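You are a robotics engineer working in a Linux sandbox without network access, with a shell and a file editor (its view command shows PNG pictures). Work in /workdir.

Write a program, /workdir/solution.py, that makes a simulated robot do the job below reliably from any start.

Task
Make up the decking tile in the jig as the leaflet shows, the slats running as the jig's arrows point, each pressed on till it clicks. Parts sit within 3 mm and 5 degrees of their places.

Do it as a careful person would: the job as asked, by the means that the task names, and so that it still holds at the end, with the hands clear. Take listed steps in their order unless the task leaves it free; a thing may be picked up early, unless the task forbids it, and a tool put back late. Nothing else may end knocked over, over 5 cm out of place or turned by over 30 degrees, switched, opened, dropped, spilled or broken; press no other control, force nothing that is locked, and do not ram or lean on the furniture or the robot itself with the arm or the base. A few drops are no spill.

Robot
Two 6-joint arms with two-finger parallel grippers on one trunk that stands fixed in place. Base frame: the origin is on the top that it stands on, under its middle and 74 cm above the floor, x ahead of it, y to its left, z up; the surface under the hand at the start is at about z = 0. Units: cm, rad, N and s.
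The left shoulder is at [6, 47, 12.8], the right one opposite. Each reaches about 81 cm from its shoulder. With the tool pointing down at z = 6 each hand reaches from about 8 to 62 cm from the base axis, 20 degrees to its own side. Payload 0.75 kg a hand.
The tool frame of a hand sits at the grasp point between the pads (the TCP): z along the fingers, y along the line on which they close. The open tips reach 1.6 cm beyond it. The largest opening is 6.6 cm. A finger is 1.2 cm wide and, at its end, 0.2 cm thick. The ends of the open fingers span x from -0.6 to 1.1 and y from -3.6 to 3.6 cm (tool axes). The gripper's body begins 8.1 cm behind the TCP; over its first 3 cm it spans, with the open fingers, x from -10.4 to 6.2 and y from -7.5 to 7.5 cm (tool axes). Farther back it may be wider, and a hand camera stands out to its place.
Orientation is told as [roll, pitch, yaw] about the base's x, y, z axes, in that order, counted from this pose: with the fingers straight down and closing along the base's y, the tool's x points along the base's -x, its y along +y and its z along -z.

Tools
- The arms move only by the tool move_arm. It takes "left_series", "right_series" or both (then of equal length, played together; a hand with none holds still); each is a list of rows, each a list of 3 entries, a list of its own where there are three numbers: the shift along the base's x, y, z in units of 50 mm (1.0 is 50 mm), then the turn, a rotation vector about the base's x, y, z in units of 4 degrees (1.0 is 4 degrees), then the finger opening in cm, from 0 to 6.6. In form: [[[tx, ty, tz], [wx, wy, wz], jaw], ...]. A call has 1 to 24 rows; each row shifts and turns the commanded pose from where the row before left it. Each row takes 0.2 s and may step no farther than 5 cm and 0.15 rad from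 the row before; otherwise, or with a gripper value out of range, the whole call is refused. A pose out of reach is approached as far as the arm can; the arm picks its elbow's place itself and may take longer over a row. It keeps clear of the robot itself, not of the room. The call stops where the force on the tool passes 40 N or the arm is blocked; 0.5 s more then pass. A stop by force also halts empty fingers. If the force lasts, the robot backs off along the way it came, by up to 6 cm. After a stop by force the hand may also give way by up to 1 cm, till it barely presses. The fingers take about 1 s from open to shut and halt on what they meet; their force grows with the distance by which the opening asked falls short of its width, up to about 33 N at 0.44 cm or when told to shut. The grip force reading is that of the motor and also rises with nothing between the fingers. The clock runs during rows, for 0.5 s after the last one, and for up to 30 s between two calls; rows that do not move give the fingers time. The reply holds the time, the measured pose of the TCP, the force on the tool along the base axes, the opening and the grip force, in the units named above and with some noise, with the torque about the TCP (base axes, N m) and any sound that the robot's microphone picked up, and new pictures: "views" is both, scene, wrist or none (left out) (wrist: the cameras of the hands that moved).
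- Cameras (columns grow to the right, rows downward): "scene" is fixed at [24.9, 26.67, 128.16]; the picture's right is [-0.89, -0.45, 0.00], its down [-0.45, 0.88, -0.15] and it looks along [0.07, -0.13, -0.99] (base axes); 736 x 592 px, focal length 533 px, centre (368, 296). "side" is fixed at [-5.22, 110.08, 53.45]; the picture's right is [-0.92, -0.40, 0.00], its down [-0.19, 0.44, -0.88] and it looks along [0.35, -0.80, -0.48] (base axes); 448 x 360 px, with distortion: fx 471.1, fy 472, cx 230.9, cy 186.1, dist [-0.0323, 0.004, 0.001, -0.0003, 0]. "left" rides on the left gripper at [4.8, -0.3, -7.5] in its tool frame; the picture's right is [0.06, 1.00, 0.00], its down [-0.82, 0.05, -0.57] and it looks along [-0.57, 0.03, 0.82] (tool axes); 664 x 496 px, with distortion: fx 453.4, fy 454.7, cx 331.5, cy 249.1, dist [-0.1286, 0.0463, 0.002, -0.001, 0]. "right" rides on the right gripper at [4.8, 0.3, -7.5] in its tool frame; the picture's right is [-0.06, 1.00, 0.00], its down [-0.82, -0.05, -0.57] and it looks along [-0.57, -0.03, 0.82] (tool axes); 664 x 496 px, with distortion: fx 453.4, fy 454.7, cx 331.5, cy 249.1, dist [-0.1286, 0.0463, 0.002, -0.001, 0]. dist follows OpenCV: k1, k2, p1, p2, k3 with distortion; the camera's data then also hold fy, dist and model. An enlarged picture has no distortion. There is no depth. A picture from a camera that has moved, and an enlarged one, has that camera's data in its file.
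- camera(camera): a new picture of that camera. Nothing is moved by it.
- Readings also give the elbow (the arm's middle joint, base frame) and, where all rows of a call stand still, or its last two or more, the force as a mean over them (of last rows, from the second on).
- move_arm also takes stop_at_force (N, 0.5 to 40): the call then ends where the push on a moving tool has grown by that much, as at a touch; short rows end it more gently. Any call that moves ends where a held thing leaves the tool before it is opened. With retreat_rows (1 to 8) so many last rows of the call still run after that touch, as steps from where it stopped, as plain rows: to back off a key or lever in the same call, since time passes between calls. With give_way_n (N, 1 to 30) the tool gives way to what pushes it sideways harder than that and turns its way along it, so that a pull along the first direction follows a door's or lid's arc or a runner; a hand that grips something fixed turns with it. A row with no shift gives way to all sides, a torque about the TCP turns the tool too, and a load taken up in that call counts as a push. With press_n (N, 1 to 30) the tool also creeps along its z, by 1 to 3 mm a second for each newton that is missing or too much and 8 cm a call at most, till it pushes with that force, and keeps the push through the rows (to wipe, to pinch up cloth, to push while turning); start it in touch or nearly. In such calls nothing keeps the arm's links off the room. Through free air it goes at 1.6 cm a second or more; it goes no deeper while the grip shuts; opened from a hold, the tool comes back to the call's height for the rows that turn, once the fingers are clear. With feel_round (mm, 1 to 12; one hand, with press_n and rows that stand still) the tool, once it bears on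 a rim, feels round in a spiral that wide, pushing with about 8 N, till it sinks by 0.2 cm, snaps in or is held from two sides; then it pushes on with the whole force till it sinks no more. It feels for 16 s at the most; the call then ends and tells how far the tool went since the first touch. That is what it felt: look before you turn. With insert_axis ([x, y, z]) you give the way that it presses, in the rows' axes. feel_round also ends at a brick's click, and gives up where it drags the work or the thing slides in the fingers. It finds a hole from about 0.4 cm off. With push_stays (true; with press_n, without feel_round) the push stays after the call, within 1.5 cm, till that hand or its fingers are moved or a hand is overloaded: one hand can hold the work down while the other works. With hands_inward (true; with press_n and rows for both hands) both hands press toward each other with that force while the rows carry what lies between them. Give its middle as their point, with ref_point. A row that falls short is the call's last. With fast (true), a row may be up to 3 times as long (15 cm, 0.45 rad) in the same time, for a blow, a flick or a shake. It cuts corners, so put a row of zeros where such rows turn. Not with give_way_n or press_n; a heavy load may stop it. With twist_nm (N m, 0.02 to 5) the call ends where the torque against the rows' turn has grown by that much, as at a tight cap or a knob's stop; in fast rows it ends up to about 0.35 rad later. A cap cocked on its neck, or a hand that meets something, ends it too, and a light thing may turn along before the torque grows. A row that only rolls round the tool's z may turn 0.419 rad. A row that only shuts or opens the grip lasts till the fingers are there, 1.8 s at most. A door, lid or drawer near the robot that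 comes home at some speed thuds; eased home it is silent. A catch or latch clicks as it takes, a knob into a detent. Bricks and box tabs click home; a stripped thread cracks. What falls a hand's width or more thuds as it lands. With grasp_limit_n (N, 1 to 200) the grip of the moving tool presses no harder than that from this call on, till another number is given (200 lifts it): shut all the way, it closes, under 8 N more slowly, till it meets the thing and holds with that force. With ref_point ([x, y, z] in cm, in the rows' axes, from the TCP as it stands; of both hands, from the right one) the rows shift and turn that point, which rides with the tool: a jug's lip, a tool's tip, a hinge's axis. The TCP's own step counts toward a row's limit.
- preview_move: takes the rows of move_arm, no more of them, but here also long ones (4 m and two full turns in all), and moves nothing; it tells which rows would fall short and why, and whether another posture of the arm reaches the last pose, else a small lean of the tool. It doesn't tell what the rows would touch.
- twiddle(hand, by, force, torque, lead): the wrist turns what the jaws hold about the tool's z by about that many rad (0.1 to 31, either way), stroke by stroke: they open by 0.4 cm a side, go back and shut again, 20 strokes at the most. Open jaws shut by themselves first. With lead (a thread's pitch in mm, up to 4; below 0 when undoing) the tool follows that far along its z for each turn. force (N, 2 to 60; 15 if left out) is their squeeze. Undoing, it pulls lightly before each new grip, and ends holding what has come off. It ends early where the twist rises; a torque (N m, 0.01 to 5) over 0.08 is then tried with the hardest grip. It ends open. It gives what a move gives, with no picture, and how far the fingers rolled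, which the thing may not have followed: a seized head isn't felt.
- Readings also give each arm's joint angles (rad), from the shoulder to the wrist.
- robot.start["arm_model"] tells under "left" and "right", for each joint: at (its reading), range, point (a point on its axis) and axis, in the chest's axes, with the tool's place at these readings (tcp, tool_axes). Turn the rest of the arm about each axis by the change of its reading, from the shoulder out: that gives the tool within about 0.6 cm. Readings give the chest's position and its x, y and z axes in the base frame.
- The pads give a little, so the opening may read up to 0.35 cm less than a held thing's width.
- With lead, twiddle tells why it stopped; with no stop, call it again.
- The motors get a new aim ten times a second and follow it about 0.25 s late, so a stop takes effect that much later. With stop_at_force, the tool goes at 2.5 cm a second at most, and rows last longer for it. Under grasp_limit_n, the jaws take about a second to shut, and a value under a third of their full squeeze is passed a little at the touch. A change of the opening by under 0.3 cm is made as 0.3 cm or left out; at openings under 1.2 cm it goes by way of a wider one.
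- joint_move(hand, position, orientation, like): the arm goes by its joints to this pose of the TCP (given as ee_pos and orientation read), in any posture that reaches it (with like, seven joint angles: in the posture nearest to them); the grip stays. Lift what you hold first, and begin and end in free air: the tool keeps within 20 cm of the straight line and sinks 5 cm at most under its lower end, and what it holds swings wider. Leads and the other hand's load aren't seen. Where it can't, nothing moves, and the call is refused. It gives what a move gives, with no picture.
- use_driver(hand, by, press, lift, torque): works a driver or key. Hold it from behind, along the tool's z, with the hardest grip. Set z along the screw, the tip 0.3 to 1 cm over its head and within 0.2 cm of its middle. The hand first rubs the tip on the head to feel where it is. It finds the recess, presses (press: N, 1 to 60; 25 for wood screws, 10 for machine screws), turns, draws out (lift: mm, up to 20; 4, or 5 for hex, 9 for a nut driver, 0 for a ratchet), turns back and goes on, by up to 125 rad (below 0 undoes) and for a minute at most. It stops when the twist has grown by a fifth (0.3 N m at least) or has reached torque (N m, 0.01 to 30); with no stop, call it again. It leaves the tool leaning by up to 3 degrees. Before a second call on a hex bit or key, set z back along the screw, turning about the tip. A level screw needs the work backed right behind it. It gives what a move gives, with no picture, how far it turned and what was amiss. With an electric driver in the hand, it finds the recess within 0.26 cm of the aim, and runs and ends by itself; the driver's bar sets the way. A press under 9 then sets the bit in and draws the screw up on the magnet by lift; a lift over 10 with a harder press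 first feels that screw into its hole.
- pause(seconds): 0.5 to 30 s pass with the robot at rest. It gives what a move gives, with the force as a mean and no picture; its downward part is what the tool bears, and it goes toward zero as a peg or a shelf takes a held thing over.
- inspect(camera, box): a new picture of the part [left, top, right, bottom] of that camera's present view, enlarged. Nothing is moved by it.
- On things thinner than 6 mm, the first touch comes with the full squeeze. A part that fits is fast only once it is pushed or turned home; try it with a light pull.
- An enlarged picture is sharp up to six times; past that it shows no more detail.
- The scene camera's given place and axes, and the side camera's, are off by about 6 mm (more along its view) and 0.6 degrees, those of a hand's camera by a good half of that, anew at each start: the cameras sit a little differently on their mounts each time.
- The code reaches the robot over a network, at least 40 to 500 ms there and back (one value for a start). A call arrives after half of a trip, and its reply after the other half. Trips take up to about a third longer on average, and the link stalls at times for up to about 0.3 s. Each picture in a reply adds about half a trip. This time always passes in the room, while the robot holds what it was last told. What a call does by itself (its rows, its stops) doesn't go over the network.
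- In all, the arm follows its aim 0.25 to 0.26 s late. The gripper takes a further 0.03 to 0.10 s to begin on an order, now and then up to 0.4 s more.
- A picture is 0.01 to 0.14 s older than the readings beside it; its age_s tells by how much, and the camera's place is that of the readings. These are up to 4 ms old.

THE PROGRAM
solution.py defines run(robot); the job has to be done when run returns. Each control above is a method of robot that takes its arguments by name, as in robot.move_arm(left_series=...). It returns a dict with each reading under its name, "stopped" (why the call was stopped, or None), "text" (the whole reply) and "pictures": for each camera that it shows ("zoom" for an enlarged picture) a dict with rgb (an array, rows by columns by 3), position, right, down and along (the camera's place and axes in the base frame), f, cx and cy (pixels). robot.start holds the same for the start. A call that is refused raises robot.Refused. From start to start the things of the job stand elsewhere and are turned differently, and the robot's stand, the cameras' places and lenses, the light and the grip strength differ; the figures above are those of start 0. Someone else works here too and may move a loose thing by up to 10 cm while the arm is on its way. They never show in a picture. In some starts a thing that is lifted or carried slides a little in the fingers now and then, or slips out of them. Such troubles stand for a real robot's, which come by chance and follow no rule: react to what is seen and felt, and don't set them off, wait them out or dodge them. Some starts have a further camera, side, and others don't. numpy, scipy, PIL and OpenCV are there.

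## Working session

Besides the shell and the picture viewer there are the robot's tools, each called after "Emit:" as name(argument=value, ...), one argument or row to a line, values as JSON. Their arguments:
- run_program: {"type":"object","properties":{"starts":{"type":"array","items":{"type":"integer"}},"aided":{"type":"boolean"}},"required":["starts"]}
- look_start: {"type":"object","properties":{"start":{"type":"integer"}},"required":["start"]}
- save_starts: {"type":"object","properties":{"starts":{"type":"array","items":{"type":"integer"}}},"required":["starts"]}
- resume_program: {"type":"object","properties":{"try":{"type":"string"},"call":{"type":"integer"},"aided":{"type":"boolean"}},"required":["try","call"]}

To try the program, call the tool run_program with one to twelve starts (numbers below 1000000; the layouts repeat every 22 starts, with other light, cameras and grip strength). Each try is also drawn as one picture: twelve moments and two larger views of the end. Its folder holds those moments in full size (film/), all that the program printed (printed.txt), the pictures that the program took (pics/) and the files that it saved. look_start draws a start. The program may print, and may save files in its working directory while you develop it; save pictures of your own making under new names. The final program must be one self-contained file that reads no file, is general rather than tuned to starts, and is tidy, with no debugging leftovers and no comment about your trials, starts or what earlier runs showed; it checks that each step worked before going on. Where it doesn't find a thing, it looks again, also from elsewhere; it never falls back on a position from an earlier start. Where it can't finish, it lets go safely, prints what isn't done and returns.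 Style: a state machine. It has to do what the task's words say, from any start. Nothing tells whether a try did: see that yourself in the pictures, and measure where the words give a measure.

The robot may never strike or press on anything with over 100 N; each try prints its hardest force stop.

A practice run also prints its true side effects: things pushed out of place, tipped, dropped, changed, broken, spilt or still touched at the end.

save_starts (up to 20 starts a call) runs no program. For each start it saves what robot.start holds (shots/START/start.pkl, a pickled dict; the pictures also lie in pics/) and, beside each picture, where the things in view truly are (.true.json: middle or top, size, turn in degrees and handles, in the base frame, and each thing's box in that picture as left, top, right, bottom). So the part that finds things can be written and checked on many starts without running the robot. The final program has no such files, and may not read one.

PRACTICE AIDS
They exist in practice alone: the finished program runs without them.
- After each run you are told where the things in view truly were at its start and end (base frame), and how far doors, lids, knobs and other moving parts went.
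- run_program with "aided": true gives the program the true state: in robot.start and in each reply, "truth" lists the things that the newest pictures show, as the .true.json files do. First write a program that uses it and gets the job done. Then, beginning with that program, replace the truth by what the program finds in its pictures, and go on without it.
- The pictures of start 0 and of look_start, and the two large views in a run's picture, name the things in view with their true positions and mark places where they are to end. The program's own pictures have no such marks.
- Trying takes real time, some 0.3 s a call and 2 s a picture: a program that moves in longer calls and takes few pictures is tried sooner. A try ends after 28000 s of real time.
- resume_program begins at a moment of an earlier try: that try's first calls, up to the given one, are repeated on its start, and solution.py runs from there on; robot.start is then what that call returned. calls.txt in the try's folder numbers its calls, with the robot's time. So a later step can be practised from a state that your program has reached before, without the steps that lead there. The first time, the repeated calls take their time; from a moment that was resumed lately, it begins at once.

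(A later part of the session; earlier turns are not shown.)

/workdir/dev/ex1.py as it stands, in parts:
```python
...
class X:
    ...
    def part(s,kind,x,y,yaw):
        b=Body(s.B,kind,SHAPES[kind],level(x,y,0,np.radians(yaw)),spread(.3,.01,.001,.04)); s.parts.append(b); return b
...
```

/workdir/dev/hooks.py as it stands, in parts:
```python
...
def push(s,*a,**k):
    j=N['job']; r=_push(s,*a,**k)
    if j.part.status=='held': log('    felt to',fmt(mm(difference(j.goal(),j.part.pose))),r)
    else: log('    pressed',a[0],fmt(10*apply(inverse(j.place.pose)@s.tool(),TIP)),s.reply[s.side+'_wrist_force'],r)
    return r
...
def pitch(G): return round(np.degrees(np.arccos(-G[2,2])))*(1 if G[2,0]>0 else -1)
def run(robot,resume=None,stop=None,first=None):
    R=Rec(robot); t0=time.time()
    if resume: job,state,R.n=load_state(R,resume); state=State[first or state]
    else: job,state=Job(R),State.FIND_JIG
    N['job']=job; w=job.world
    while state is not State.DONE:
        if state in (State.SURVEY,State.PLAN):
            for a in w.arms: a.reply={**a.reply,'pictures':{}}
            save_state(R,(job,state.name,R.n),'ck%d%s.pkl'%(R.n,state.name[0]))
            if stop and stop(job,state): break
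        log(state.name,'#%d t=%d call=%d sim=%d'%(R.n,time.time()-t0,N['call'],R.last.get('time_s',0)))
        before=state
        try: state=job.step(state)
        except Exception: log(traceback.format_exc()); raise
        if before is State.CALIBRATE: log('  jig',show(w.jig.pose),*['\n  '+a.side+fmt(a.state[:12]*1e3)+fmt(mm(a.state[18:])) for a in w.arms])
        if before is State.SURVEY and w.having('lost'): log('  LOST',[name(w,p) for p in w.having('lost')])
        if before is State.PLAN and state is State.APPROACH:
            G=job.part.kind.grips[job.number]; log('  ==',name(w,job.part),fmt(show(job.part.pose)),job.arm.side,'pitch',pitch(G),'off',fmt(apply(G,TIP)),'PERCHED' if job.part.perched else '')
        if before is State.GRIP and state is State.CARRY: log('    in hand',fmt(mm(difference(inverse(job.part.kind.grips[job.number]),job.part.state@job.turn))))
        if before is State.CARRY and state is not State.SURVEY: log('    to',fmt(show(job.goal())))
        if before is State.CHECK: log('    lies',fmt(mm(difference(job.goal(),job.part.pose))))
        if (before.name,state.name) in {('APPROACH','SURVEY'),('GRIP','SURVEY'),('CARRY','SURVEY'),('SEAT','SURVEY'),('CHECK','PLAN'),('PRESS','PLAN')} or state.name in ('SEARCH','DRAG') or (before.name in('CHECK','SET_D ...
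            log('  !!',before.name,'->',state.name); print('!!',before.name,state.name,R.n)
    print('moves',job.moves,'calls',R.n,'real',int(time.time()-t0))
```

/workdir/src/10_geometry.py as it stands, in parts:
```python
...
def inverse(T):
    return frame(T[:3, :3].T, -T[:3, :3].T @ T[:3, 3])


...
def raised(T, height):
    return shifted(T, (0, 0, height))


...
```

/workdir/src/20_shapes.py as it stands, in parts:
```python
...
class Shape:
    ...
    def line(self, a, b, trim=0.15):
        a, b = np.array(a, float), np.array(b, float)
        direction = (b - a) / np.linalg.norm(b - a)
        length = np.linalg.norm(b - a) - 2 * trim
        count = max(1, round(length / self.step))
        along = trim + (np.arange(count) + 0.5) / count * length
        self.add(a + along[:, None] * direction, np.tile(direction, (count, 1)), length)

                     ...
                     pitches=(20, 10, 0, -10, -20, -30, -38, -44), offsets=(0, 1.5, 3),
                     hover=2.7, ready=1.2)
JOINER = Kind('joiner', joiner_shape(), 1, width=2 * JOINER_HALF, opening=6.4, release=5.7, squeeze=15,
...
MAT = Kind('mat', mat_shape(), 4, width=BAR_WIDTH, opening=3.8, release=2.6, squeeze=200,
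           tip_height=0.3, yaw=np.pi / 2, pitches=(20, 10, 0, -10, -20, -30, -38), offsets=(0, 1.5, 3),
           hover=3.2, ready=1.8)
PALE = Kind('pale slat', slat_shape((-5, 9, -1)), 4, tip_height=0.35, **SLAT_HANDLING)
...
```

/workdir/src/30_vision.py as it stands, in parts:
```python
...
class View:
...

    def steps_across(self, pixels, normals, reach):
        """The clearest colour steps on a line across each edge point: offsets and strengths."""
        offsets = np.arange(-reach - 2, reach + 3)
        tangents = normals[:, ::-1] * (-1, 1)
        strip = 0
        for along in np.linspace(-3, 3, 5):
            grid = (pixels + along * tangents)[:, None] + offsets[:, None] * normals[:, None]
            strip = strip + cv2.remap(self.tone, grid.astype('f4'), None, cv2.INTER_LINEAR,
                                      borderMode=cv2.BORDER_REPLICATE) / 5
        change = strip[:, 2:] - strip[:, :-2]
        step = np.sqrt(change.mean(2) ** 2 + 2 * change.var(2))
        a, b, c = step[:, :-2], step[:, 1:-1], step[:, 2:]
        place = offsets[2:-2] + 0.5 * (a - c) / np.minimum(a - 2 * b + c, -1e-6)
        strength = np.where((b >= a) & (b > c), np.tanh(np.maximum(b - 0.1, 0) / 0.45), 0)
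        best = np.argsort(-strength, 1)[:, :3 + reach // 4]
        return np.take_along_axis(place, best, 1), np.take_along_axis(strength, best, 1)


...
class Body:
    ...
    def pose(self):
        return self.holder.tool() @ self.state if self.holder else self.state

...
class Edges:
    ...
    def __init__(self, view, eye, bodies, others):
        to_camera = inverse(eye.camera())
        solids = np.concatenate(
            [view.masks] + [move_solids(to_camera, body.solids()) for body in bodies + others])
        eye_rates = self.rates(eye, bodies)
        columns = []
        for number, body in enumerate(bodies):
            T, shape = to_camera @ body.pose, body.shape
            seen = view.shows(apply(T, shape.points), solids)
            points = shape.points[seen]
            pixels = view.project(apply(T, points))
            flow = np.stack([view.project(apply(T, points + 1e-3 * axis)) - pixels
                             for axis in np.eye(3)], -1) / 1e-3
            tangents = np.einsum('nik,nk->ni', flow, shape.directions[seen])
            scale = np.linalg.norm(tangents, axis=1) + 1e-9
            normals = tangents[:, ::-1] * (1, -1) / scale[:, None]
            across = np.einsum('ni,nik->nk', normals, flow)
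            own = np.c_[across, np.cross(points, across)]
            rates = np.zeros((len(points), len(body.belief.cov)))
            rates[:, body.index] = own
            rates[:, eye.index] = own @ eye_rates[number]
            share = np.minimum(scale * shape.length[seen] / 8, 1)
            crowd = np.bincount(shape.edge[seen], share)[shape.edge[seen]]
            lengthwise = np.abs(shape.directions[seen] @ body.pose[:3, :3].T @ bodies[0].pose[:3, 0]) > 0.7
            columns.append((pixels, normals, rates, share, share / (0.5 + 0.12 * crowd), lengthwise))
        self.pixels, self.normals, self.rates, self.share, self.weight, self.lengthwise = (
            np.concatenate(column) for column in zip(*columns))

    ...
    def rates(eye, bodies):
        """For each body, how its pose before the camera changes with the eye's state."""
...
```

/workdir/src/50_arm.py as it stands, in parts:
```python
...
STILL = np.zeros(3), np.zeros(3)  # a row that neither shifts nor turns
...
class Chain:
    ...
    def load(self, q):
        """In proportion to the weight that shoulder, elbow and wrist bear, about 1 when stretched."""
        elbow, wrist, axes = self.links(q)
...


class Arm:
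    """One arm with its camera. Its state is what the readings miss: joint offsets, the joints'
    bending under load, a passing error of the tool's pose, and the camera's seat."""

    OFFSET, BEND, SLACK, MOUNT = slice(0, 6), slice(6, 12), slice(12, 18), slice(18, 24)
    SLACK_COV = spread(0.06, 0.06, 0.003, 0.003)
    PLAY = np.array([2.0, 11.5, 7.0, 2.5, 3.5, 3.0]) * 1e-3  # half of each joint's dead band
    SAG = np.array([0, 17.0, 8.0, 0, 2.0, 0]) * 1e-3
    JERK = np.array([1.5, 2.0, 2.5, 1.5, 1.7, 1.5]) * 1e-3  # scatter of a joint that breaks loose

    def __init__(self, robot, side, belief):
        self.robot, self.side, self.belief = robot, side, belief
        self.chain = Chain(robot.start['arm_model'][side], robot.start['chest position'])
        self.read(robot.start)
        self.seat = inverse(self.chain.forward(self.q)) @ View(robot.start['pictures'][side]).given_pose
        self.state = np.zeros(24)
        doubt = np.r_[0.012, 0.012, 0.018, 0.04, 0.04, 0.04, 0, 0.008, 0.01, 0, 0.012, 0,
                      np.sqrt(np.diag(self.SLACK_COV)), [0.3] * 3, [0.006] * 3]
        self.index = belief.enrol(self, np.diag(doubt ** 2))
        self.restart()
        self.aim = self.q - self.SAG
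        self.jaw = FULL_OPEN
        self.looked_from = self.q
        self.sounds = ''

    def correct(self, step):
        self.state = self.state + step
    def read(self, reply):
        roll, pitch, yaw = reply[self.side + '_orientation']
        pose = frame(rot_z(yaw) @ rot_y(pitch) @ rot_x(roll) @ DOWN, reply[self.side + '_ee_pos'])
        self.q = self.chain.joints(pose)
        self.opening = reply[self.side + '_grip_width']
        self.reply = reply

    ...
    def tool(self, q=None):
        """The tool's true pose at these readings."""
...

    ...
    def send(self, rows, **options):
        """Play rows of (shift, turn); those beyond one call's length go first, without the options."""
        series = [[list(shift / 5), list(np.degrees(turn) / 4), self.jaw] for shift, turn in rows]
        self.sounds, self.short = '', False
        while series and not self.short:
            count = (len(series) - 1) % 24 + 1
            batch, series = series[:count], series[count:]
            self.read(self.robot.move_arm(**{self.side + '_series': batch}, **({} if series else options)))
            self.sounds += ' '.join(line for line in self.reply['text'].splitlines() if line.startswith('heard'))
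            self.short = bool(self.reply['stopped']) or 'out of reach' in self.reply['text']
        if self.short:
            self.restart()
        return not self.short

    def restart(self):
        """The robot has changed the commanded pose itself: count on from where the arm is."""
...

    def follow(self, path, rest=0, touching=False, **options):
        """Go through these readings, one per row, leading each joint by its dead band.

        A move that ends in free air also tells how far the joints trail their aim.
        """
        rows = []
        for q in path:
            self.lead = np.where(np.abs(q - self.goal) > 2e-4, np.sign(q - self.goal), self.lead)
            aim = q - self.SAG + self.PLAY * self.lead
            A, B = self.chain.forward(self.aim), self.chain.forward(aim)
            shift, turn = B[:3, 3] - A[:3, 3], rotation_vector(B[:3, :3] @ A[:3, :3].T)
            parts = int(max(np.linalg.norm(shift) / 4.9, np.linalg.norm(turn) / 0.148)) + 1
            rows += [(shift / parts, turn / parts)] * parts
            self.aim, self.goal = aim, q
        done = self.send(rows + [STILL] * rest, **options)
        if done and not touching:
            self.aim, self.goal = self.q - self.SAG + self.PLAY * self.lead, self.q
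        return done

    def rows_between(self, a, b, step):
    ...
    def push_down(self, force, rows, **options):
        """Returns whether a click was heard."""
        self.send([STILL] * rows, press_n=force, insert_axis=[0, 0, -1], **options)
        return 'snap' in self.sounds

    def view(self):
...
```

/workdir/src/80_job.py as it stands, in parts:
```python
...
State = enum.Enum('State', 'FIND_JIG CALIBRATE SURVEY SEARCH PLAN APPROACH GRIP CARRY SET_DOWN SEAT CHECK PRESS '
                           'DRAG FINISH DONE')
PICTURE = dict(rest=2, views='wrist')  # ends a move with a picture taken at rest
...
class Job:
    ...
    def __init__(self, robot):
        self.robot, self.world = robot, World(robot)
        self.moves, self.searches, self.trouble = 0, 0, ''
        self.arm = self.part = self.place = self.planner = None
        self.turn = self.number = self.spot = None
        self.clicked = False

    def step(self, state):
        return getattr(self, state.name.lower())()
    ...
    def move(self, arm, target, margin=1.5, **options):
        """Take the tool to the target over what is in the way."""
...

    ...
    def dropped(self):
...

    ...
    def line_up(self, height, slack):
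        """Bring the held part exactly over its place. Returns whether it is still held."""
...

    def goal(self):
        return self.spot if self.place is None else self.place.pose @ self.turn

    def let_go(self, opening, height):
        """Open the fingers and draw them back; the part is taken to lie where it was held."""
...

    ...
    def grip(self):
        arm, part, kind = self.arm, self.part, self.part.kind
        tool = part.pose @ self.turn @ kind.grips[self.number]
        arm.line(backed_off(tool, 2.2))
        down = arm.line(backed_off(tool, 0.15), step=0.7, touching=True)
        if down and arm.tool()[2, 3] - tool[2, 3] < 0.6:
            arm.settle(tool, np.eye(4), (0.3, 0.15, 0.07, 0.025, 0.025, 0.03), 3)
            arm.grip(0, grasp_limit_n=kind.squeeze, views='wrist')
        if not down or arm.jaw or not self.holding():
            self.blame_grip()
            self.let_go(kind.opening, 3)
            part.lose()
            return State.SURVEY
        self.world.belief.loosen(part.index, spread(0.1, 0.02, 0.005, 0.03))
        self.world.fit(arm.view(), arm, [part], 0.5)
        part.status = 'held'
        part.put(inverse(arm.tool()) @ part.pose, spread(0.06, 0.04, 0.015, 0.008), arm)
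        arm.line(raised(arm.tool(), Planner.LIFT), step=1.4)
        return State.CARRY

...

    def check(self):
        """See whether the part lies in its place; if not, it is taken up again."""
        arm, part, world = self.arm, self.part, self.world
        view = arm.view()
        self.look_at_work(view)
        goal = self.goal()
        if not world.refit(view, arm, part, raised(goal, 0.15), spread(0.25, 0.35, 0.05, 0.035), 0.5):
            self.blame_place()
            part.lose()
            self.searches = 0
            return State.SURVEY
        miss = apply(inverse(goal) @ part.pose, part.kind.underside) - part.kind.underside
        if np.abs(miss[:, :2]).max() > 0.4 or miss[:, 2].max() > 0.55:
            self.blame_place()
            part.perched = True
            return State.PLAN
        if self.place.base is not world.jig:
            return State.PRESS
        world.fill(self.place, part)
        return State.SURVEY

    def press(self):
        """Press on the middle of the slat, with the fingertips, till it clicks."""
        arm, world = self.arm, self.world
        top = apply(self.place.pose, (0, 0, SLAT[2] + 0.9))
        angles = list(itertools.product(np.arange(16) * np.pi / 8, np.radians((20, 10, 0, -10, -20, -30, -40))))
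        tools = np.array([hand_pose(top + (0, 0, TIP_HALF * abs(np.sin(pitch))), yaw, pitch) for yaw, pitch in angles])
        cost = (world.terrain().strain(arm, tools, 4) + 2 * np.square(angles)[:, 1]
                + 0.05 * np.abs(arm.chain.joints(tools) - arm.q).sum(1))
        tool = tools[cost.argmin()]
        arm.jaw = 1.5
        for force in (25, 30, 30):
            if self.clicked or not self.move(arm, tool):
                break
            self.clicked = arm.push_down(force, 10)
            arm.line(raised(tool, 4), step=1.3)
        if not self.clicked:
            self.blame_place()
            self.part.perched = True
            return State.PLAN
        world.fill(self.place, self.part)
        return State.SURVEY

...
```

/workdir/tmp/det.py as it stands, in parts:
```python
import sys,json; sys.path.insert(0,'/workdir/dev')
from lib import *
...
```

```bash
cd /workdir; python - <<'E'
import pickle,sys
sys.path.insert(0,'dev')
from lib import *
np.set_printoptions(precision=0)
for s in (2,7,14):
    o=pickle.load(open(f'runs/021_start{s}/lag.pkl','rb')); C=np.array([a for a,b in o]); Q=np.array([b for a,b in o]); L=(Q-C)*1e3
    d=np.array([1,1,-1,1,1,1])
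    for arm in (0,1):
        for p in range(4):
            l=L[13*p:13*p+13,arm]; up=l[[3,4,5,6,7]].mean(0); dn=l[[8,9,10,11,12]].mean(0)
            print(s,arm,p,'play',(dn-up)*d/2,'sag',(dn+up)/2, 'sd',np.sqrt(l[3:8].var(0)+l[8:].var(0)))
o=pickle.load(open(f'runs/021_start2/lag.pkl','rb')); C=np.array([a for a,b in o]); Q=np.array([b for a,b in o]); print(((Q-C)*1e3)[:13,0].T)
E
```

```text
2 0 0 play [ 1.  8. -5.  3.  0.  3.] sag [-0. 38. -4.  6.  7. -1.] sd [ 4.  6. 14.  2.  9.  2.]
2 0 1 play [ 1. 15.  8.  2.  6.  2.] sag [-1. 24.  6.  5.  0. -2.] sd [3. 2. 2. 4. 2. 3.]
2 0 2 play [ 3. 10.  7.  3.  5.  2.] sag [ 1. 18. 11.  5. -4. -3.] sd [2. 1. 2. 3. 3. 3.]
2 0 3 play [ 1. 21. 12.  2.  8.  2.] sag [ 2. 29.  9.  3.  5. -2.] sd [ 4.  8. 14.  2.  8.  2.]
2 1 0 play [-0. 14.  2.  4.  1.  1.] sag [  5.  40. -10.  -9.   8.   4.] sd [ 4.  6. 12.  3.  9.  3.]
2 1 1 play [ 1. 12.  5.  4.  2.  2.] sag [  5.  26.   7. -10.   0.   8.] sd [2. 2. 3. 2. 4. 4.]
2 1 2 play [ 2. 10.  5.  3.  1.  3.] sag [  5.  23.   6. -10.  -3.  10.] sd [3. 2. 3. 4. 3. 5.]
2 1 3 play [ 1. 20. 15.  1.  8.  2.] sag [  3.  39. -12. -15.  17.  12.] sd [ 4.  5. 10.  4.  7.  3.]
7 0 0 play [ 1. 10. -7.  5. -3.  1.] sag [-3. 34. -5.  6.  6. -3.] sd [ 4.  6. 11.  3.  9.  2.]
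7 0 1 play [ 2. 13.  6.  4.  4.  1.] sag [-0. 21. 10.  5.  0. -2.] sd [1. 3. 4. 2. 3. 4.]
7 0 2 play [3. 8. 6. 4. 3. 2.] sag [-1. 20.  8.  6. -2. -3.] sd [2. 2. 2. 2. 3. 4.]
7 0 3 play [ 1. 12.  0.  4.  0. -1.] sag [-1. 36. -6. 10. 11. -7.] sd [4. 3. 6. 4. 6. 4.]
7 1 0 play [ 2. 12. -5.  4. -2.  4.] sag [ 2. 25. 15. -3. -5.  2.] sd [ 3.  5. 11.  2.  7.  2.]
7 1 1 play [ 2. 13.  5.  4.  3.  2.] sag [ 1. 25.  4. -5.  3.  2.] sd [3. 2. 3. 3. 4. 1.]
7 1 2 play [ 2. 12.  8.  3.  6.  3.] sag [ 1. 20.  7. -5. -0.  4.] sd [3. 2. 3. 3. 3. 4.]
7 1 3 play [ 0. 15.  2.  2.  1.  2.] sag [ 2. 36. -4. -8. 10.  6.] sd [3. 4. 8. 4. 7. 4.]
14 0 0 play [ 1. 16.  7.  3.  5.  2.] sag [-1. 24.  7.  3.  3. -0.] sd [ 3.  5. 13.  3.  8.  2.]
14 0 1 play [ 2. 15.  7.  3.  5.  3.] sag [ 1. 21.  7.  2. -0. -0.] sd [3. 2. 3. 3. 4. 3.]
14 0 2 play [ 2. 10.  7.  4.  4.  3.] sag [ 1. 13.  8.  4.  1. -2.] sd [2. 2. 3. 2. 2. 3.]
14 0 3 play [ 0. 17.  5.  3.  4.  1.] sag [ 1. 28.  5.  2.  8.  3.] sd [4. 5. 9. 4. 7. 3.]
14 1 0 play [ 0. 19. 11.  3.  6.  3.] sag [  2.  50. -30.  -6.  21.   2.] sd [4. 2. 5. 3. 4. 2.]
14 1 1 play [ 2. 15.  9.  2.  5.  5.] sag [ 3. 33. -3. -7.  7.  3.] sd [3. 2. 3. 3. 4. 2.]
14 1 2 play [ 3. 10.  9.  2.  5.  3.] sag [ 4. 26.  4. -7.  1.  5.] sd [2. 2. 2. 3. 2. 4.]
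14 1 3 play [ 1. 16.  4.  3.  2.  2.] sag [  3.  44. -20. -10.  23.   8.] sd [5. 3. 4. 3. 4. 3.]
[[  1.  -2.  -4.   4.   1.  -2.  -4.  -3.  -4.  -0.   2.   2.   2.]
 [ -0.  14.  64.  20.  35.  31.  32.  28.  44.  41.  47.  51.  46.]
 [ 28.   8. -30.  -3. -28. -16.  -8.   7.   2.  11.   2. -10.   1.]
 [  5.   3.   7.   3.   4.   1.   4.   1.   8.   8.   9.   8.  10.]
 [ -8.  -4.  22.  -1.  18.  11.   7.  -3.   8.   1.   8.  15.   5.]
 [ -9.  -8.  -4.  -5.  -3.  -2.  -4.  -3.  -0.   2.   4.   1.   2.]]
```

```bash
cd /workdir; grep -v "tight\|^    grip\|scene leaf" runs/020_start2/log.txt | cut -c1-170 | sed -n 208,330p
```

```text
    felt to [1.2 -3.3 1.1 2.3 3 0.7] False
    release at [0.8 -3.4 2.2 5.9 7.3 1.2] F [14.8, 17.8, 13.1] held 3.5
    #205 stopped in row 4 (right hand): the force on the tool passed its limit at 40 N (the readings are from after the stop)
CHECK #205 t=528 call=503 sim=650
    ov114 #205  jig  0.55 [-0.1 -2.2 -0.5 -0.1 0 -0.2]
    ov115 #205  pale5  0.25 [0.9 6.9 4.7 0.2 1.8 1.5]
    lies [0 0 1.5 0 0 0]
  !! CHECK -> SURVEY
SURVEY #205 t=528 call=503 sim=650
PLAN #208 t=536 call=511 sim=0
  == pale5 [45.3 -8.6 2.4 98.7 0] right pitch 10 off [0 0 0.4] PERCHED
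APPROACH #208 t=538 call=511 sim=0
    ov119 #210  pale5  0.94 [3 4.4 10.8 14.8 -0.3 -0.2]
GRIP #210 t=546 call=519 sim=675
    settle 0.5 in 1 [-1.2 -0.1 0.4 0.6 -0.2 0.1]
    ov120 #214  pale5  1.00 [-0.2 0.4 -0.2 0 0.5 -0.1]
    in hand [-0.6 0.1 -1.7 0.7 -0.3 -0.2]
CARRY #215 t=553 call=526 sim=683
    to [31.6 6.2 2.9 90.3 0]
SEAT #216 t=558 call=530 sim=687
    ov121 #216  pale5  0.94 [0.2 0 -0.2 0 0.4 0.1]
    ov123 #216  jig  0.98 [0.5 0.6 0 -0.2 0 -0.2]
    settle 0.9 in 1 [0.8 -0.6 3.4 -0.7 -0.5 0.1]
    ov124 #218  pale5  0.93 [0.1 0 0 0.2 0.1 0]
    ov126 #218  jig  0.99 [0.3 0.1 0.3 0 0 0]
    settle 0.9 in 2 [-0.2 0.3 0.9 1 -0.5 -0.2]
    #221  the right tool went since the first touch: [0.04, -0.28, -0.13]
    felt to [-0.7 -2 0.2 -0.2 -2.7 0.9] False
    release at [3.1 -3.1 -0.5 -1.5 -5.6 0.7] F [-2.1, -3.1, 19.8] held 3.54
CHECK #224 t=623 call=595 sim=718
    ov127 #224  jig  0.67 [1.4 -1.6 0.4 0.1 -0.1 0.1]
    ov128 #224  pale5  0.96 [0.1 0 -0.5 -0.2 0.1 0.1]
    lies [0.1 0 1 -0.2 0.1 0.1]
PRESS #224 t=623 call=595 sim=718
    #225 stopped in row 4 (right hand): the held thing left the tool
  !! PRESS -> PLAN
PLAN #225 t=627 call=598 sim=721
  == pale5 [31.5 6.3 3 90.4 0.2] left pitch 0 off [0 0 0.4] PERCHED
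APPROACH #228 t=642 call=611 sim=735
    ov129 #231  pale5  1.00 [-3.4 0.5 1.5 0 -0.6 0]
GRIP #231 t=653 call=623 sim=748
    settle 0.8 in 3 [-1 0.4 0.5 0.4 -0.1 -0.3]
    ov130 #237  pale5  0.99 [0.6 -0.1 -0.5 0.1 0.2 0.1]
    in hand [-1.3 0.1 0.1 0.4 0.4 -0.2]
CARRY #238 t=666 call=635 sim=759
    to [31.5 6.3 2.9 90.2 0]
SEAT #239 t=669 call=639 sim=761
    ov131 #239  pale5  0.99 [0.5 0 -0.2 0.1 0.2 0]
    ov133 #239  jig  0.93 [0.1 0.1 0.4 -0.1 -0.2 0]
    settle 0.7 in 0 [-1.5 0 -0.8 0.5 -0.1 0]
    ov134 #240  pale5  0.99 [0.3 0 0 0 0.2 0]
    ov136 #240  jig  0.94 [-0.1 -0.1 -0.1 0 0.1 0]
    settle 0.8 in 0 [0.7 -0.2 1.2 -0.3 0.4 0.1]
    #241  the left tool went since the first touch: [0.07, -0.21, -0.11]
    felt to [-2.4 -1.1 0.7 -1 0.9 -1.7] False
    #242  heard: snap
    release at [-4.5 -2.6 -2.8 -1.7 2 -2.3] F [-5.9, 5.9, 23.8] held 3.57
CHECK #244 t=727 call=695 sim=787
    ov137 #244  jig  0.38 [-0.2 -0.2 -0.1 0.1 0 0]
    ov138 #244  pale5  1.00 [-3.1 -2.8 -0.7 0.2 -0.1 -0.6]
    lies [-3.1 -2.8 0.8 0.2 -0.1 -0.6]
PRESS #244 t=727 call=695 sim=787
    pressed 25 [-4.3 -3.1 9.3] [-3.1, 3.4, 23.5] False
    pressed 30 [-4.5 -2.2 7.9] [-3.0, 4.1, 32.8] False
    #250 stopped in row 2 (left hand): the force on the tool passed its limit at 47 N (the readings are from after the stop)
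    pressed 30 [-7 -3.3 2.2] [-5.0, 7.1, 26.1] False
    #253 stopped in row 2 (left hand): the force on the tool passed its limit at 47 N (the readings are from after the stop)
  !! PRESS -> PLAN
PLAN #253 t=762 call=730 sim=806
  == pale5 [31.7 6.1 3 89.7 0.3] left pitch 10 off [0 0 0.4] PERCHED
APPROACH #253 t=763 call=730 sim=806
    ov139 #254  pale5  1.00 [0.1 2.7 0.7 -0.4 -0.7 0.1]
GRIP #254 t=767 call=734 sim=810
    settle 0.6 in 0 [-1.5 0.9 -0.4 -0.1 -0.3 -0.3]
    ov140 #257  pale5  1.00 [0.3 -0.4 -0.7 0 0.4 0.2]
    in hand [-1.3 0.1 -0.8 0.1 0.6 -0.3]
CARRY #258 t=773 call=740 sim=816
    to [44.1 6.4 2.9 -179.2 0]
SEAT #261 t=785 call=751 sim=829
    ov141 #261  pale5  0.67 [8.9 0 0.1 0 0.5 0]
    ov142 #261  jig  0.21 [-0.2 0.2 0.6 0 -0.2 0]
    settle 0.9 in 2 [-0.3 1.8 0.2 1.1 0.5 0.1]
    ov143 #264  pale5  0.73 [9.3 0 0.4 -0.2 -0.8 0.2]
    ov144 #264  jig  0.28 [0.9 -2 -0.4 -0.2 -0.1 0]
    settle 4.1 in 4 [-1.2 2.2 6.1 0 0.8 -0.1]
    #269  the left tool went since the first touch: [0.95, -0.22, -0.4]
    felt to [-10.8 4.1 14 -1.3 0.9 0.7] False
    ov145 #271  pale5  0.31 [14.5 -0.1 2.6 0.5 -1.1 -0.2]
    ov147 #271  jig  0.34 [-0.8 -0.4 0.9 -0.3 -0.2 -0.2]
    settle 3.8 in 4 [-3 -2.7 1.5 -0.6 -0.1 0.3]
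    #276  the left tool went since the first touch: [0.48, -0.11, -0.1]
    felt to [-6.9 -2 12.7 -0.8 -1.8 0] False
    ov148 #278  pale5  0.17 [16.3 -0.1 3.7 -0.2 1 -0.1]
    ov150 #278  jig  0.25 [-0.2 0.4 -0.8 0.1 0.2 0]
    settle 5.8 in 4 [-3.8 -4.6 -0.9 -0.8 -0.1 0.7]
    #283  the left tool went since the first touch: [0.08, 0.25, -0.03]
    felt to [-4.5 -7.7 10.9 -0.6 -0.2 -2.4] False
    release at [-5.5 -9.8 10.7 -0.1 -0.2 -4.2] F [8.0, -10.1, 11.1] held 3.54
    #285  left hand out of reach, approached as far as the arm can: row 1 (row 1: the arm can't take that pose from this posture; short by 0.0 cm and 0.07 rad)
CHECK #286 t=944 call=909 sim=912
    ov151 #286  jig  0.23 [-0.7 0.1 -0.5 0 -0.1 -0.1]
    ov152 #286  pale5  0.51 [-2.2 -5.4 -6.5 -2.3 3.8 -2.3]
    lies [-2 -5 -4.8 -2.2 3.8 -2.3]
  !! CHECK -> PLAN
PLAN #286 t=944 call=909 sim=912
  == pale5 [44.3 6.9 2.4 178.4 4.4] left pitch 0 off [0 0 0.4] PERCHED
APPROACH #286 t=946 call=909 sim=912
    ov153 #287  pale5  0.96 [-17 -5.7 20 -2.4 -3.2 -1]
GRIP #287 t=948 call=911 sim=917
    settle 0.3 in 0 [-0.2 -0.2 -0.2 0.1 -0.3 0]
    ov154 #290  pale5  0.05 [-0.9 -0.2 -0.3 -0.1 -0.2 -0.1]
    in hand [-0.6 -0.2 2.4 0.4 0.2 0]
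CARRY #291 t=954 call=917 sim=923
    to [31.4 6.4 2.9 90.2 0.1]
SEAT #294 t=966 call=929 sim=937
    ov155 #294  pale5  0.87 [-5.3 0.3 -0.5 2 -0.7 -0.1]
    ov156 #294  jig  0.22 [-0.3 0.2 -0.3 0 0 0]
    settle 0.4 in 1 [-0.6 0.2 1.3 1.1 -0.7 -0.3]
    ov157 #296  pale5  1.00 [-0.1 0.4 0.2 1.1 1.3 -0.2]
    ov159 #296  jig  0.28 [-1.1 0.9 -1.7 0.1 0.1 0.1]
    settle 2.2 in 4 [-1.7 -0.3 0.7 -0.5 1.4 0]
    #301 stopped in row 3 (left hand): it sank and bears again, or is held from two sides the left tool went since the first touch: [-0.16, 0.45, -0.85]
    felt to [-0.5 0.4 -0.1 0.5 4.2 -1.2] False
```

```bash
cd /workdir
cat > tmp/sub.py <<'E'
def sub(p,a,b):
    p='/workdir/'+p; s=open(p).read(); assert s.count(a)==1,(p,a,s.count(a)); open(p,'w').write(s.replace(a,b))
E
cd tmp; python - <<'E'
from sub import sub
p='src/30_vision.py'
sub(p,"""            lengthwise = np.abs(shape.directions[seen] @ body.pose[:3, :3].T @ bodies[0].pose[:3, 0]) > 0.7
""","""            lengthwise = np.abs(shape.directions[seen] @ body.pose[:3, :3].T @ first_edge) > 0.7
""")
sub(p,"""        eye_rates = self.rates(eye, bodies)
""","""        eye_rates = self.rates(eye, bodies)
        first_edge = bodies[0].pose[:3, :3] @ bodies[0].shape.directions[0]
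""")
p='src/50_arm.py'
sub(p,"""    PLAY = np.array([2.0, 11.5, 7.0, 2.5, 3.5, 3.0]) * 1e-3  # half of each joint's dead band
    SAG = np.array([0, 17.0, 8.0, 0, 2.0, 0]) * 1e-3
""","")
sub(p,"        self.aim = self.q - self.SAG\n","        self.aim = self.aim_for(self.q)\n")
sub(p,"        self.sounds = ''\n\n    def correct","        self.clicked = False  # set by the sound of a click\n\n    def correct")
sub(p,"""        self.opening = reply[self.side + '_grip_width']
""","""        self.opening = reply[self.side + '_grip_width']
""")
sub(p,"""        self.sounds, self.short = '', False
        while series and not self.short:
""","""        short = False
        while series and not short:
""")
sub(p,"""            self.sounds += ' '.join(line for line in self.reply['text'].splitlines() if line.startswith('heard'))
            self.short = bool(self.reply['stopped']) or 'out of reach' in self.reply['text']
        if self.short:
            self.restart()
        return not self.short
""","""            self.clicked |= any(line.startswith('heard') and 'snap' in line for line in self.reply['text'].splitlines())
            short = bool(self.reply['stopped']) or 'out of reach' in self.reply['text']
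        if short:
            self.restart()
        return not short
""")
sub(p,"""    def follow(self, path, rest=0, touching=False, **options):
        \"\"\"Go through these readings, one per row, leading each joint by its dead band.
""","""    def aim_for(self, q):
        \"\"\"The command that brings the joints to q: it makes up for their sag and their friction.\"\"\"
        load = self.chain.load(q)[1]
        sag = np.array([0, 2 + 20 * load, 8, 0, 2, 0])
        friction = np.array([2, 1.5 + 15 * load, 7, 3, 4, 2.5])
        return q + (friction * self.lead - sag) * 1e-3

    def follow(self, path, rest=0, touching=False, **options):
        \"\"\"Go through these readings, one per row.
""")
sub(p,"            aim = q - self.SAG + self.PLAY * self.lead\n","            aim = self.aim_for(q)\n")
sub(p,"""            self.aim, self.goal = self.q - self.SAG + self.PLAY * self.lead, self.q
        return done
""","""            self.aim, self.goal = self.aim_for(self.q), self.q
        if self.jaw and 'left the tool' in (self.reply['stopped'] or ''):  # as it should: it was let go
            reached = np.linalg.norm(np.array(path) - self.q, axis=1).argmin()
            return self.follow(path[reached:], rest, touching, **options)
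        return done
""")
sub(p,"""        \"\"\"Returns whether a click was heard.\"\"\"
        self.send([STILL] * rows, press_n=force, insert_axis=[0, 0, -1], **options)
        return 'snap' in self.sounds
""","""        \"\"\"Go down till the tool bears with this force, then ease off.\"\"\"
        self.send([STILL] * rows, press_n=force, insert_axis=[0, 0, -1], **options)
        self.restart()
""")
p='src/80_job.py'
sub(p,"        self.clicked = False\n\n    def step","\n    def step")
a=open('/workdir/'+p).read(); i=a.index("        self.clicked = False\n        if not self.line_up"); j=a.index("    def check(self)")
a=a[:i]+'''        arm.clicked = False
        if not self.line_up(kind.hover, 2.5):
            return self.dropped()
        for _ in range(3):
            self.lower(kind.ready, **PICTURE)
            if not self.line_up(kind.ready, 1):
                return self.dropped()
            if kind is not MAT or self.ease_in():
                break
        self.let_go(kind.release, 3.2)
        return State.CHECK

'''+a[j:]
open('/workdir/'+p,'w').write(a)
sub(p,"""    def goal(self):
""","""    def lower(self, height, **options):
        self.arm.line(raised(self.goal(), height) @ inverse(self.part.state), step=0.7, touching=True, **options)

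    def ease_in(self):
        \"\"\"Put the held mat down on the jig's floor; if it catches on something, feel for the way in.\"\"\"
        def down():
            return self.part.pose[2, 3] - self.goal()[2, 3] < 0.5

        self.lower(0.9)
        self.arm.push_down(4, 5)
        if not down():
            self.arm.push_down(8, 3, feel_round=4)
        self.arm.follow([self.arm.q], touching=True)
        return down()

    def goal(self):
""")
sub(p,"""        for force in (25, 30, 30):
            if self.clicked or not self.move(arm, tool):
                break
            self.clicked = arm.push_down(force, 10)
            arm.line(raised(tool, 4), step=1.3)
        if not self.clicked:
""","""        for force in (26, 30, 30):
            if arm.clicked or not self.move(arm, raised(tool, 1)):
                break
            arm.line(raised(tool, -0.5), touching=True)
            arm.push_down(force, 8)
            arm.line(raised(tool, 3), step=1.3)
        if not arm.clicked:
""")
sub(p,"arm.tool()[2, 3] - tool[2, 3] < 0.6:","arm.tool()[2, 3] - tool[2, 3] < 0.75:")
p='src/20_shapes.py'
sub(p,"hover=2.7, ready=1.2)","hover=2.7, ready=0.8)")
sub(p,"hover=3.2, ready=1.8)","hover=3.2, ready=1.7)")
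p='dev/hooks.py'
sub(p,"j.part.pose))),r)","j.part.pose))),s.clicked)")
sub(p,"_wrist_force'],r)","_wrist_force'],s.clicked)")
sub(p,"def run(robot,resume=None,stop=None,first=None):","def run(robot,resume=None,stop=None,first=None,odd=2):")
sub(p,"            if stop and stop(job,state): break","            if (stop and stop(job,state)) or odd<=0: break")
sub(p,"print('!!',before.name,state.name,R.n)","print('!!',before.name,state.name,R.n); odd-=1")
sub(p,"R.last.get('time_s',0)","max(a.reply['time_s'] for a in w.arms)")
E
python det.py 0 7; cd ..; sed -n '/def seat/,/def drag/p' src/80_job.py
cat > solution.py <<'E'
import sys; sys.path.insert(0,'/workdir/dev')
import hooks
def run(robot): hooks.run(robot, stop=lambda j,s: j.moves>=30)
E
```

```text
0 (True, True, True) [37.09 10.95  1.39  1.13  0.03] [60.25 14.96  0.   -2.73  0.01] 17 17 0 err 1.69  3.6s 0.4s
7 (True, True, True) [38.16  9.28  1.4  -0.09  0.04] [60.91  2.99  0.   -2.15  0.1 ] 17 17 0 err 1.43  2.5s 0.3s
    def seat(self):
        """Line the part up over its place by the hand's camera, lower it and let go."""
        arm, part, kind = self.arm, self.part, self.part.kind
        for body in self.world.having('seated'):
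            self.world.belief.loosen(body.index, spread(0.02, 0, 0, 0.002))
        arm.clicked = False
        if not self.line_up(kind.hover, 2.5):
            return self.dropped()
        for _ in range(3):
            self.lower(kind.ready, **PICTURE)
            if not self.line_up(kind.ready, 1):
                return self.dropped()
            if kind is not MAT or self.ease_in():
                break
        self.let_go(kind.release, 3.2)
        return State.CHECK

    def check(self):
        """See whether the part lies in its place; if not, it is taken up again."""
        arm, part, world = self.arm, self.part, self.world
        view = arm.view()
        self.look_at_work(view)
        goal = self.goal()
        if not world.refit(view, arm, part, raised(goal, 0.15), spread(0.25, 0.35, 0.05, 0.035), 0.5):
            self.blame_place()
            part.lose()
            self.searches = 0
            return State.SURVEY
        miss = apply(inverse(goal) @ part.pose, part.kind.underside) - part.kind.underside
        if np.abs(miss[:, :2]).max() > 0.4 or miss[:, 2].max() > 0.55:
            self.blame_place()
            part.perched = True
            return State.PLAN
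        if self.place.base is not world.jig:
            return State.PRESS
        world.fill(self.place, part)
        return State.SURVEY

    def press(self):
        """Press on the middle of the slat, with the fingertips, till it clicks."""
        arm, world = self.arm, self.world
        top = apply(self.place.pose, (0, 0, SLAT[2] + 0.9))
        angles = list(itertools.product(np.arange(16) * np.pi / 8, np.radians((20, 10, 0, -10, -20, -30, -40))))
        tools = np.array([hand_pose(top + (0, 0, TIP_HALF * abs(np.sin(pitch))), yaw, pitch) for yaw, pitch in angles])
        cost = (world.terrain().strain(arm, tools, 4) + 2 * np.square(angles)[:, 1]
                + 0.05 * np.abs(arm.chain.joints(tools) - arm.q).sum(1))
        tool = tools[cost.argmin()]
        arm.jaw = 1.5
        for force in (26, 30, 30):
            if arm.clicked or not self.move(arm, raised(tool, 1)):
                break
            arm.line(raised(tool, -0.5), touching=True)
            arm.push_down(force, 8)
            arm.line(raised(tool, 3), step=1.3)
        if not arm.clicked:
            self.blame_place()
            self.part.perched = True
            return State.PLAN
        world.fill(self.place, self.part)
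        return State.SURVEY

    def drag(self):
```

Emit:
run_program(
  starts=[2],
)

```text
start 2: the program ran to its end; ended at 1286 s after 478 calls; force stops 0; side effects: none; picture: runs/022_start2/film.png
truly, at the start (base frame, cm): corner joiner middle [54.7, 29.7, 0.9], turned 150.0 degrees; tile mat middle [25.2, 43.9, 1.1], turned -38.0 degrees; tile mat middle [20.7, 21.3, 1.1], turned -62.0 degrees; tile mat middle [41.4, 22.2, 1.1], turned -101.0 degrees; tile mat middle [46.1, 44.8, 1.1], turned 13.0 degrees; dark slat middle [11.4, -13.0, 0.9], turned -26.0 degrees; pale slat middle [29.7, -39.5, 0.9], turned -89.0 degrees; dark slat middle [37.1, -41.8, 0.9], turned -90.0 degrees; dark slat middle [69.0, -30.7, 0.9], turned 177.0 degrees; pale slat middle [52.3, -20.8, 0.9], turned 86.0 degrees; dark slat middle [18.9, -35.0, 0.9], turned -120.0 degrees; dark slat middle [27.6, -21.8, 0.9], turned -84.0 degrees; pale slat middle [43.6, -26.3, 0.9], turned -68.0 degrees; dark slat middle [40.1, -54.5, 0.9], turned -4.0 degrees; dark slat middle [52.6, -37.2, 0.9], turned -5.0 degrees; pale slat middle [34.9, -22.5, 0.9], turned -80.0 degrees
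truly, at the end (base frame, cm): corner joiner middle [37.5, 0.0, 1.8], turned 179.0 degrees; tile mat middle [43.8, 6.3, 2.5], turned -180.0 degrees; tile mat middle [31.2, -6.4, 2.5], turned 180.0 degrees; tile mat middle [43.8, -6.4, 2.5], turned -90.0 degrees; tile mat middle [31.2, 6.2, 2.5], turned 91.0 degrees; dark slat middle [43.8, 10.4, 3.8], turned -180.0 degrees; pale slat middle [43.8, 6.3, 3.8], turned 1.0 degrees; dark slat middle [39.7, -6.4, 3.8], turned -90.0 degrees; dark slat middle [44.1, 1.5, 4.4], turned -180.0 degrees; pale slat middle [31.2, -6.4, 3.8], turned 0.0 degrees; dark slat middle [31.2, -10.5, 3.8], turned -180.0 degrees; dark slat middle [47.9, -6.4, 3.8], turned -90.0 degrees; pale slat middle [31.2, 6.2, 3.8], turned 90.0 degrees; dark slat middle [35.3, 6.2, 3.8], turned -90.0 degrees; dark slat middle [31.2, -2.3, 3.8], turned 0.0 degrees; pale slat middle [43.8, -6.4, 3.8], turned 90.0 degrees
!! CHECK PLAN 464
!! GRIP SURVEY 478
moves 21 calls 478 real 1198
```

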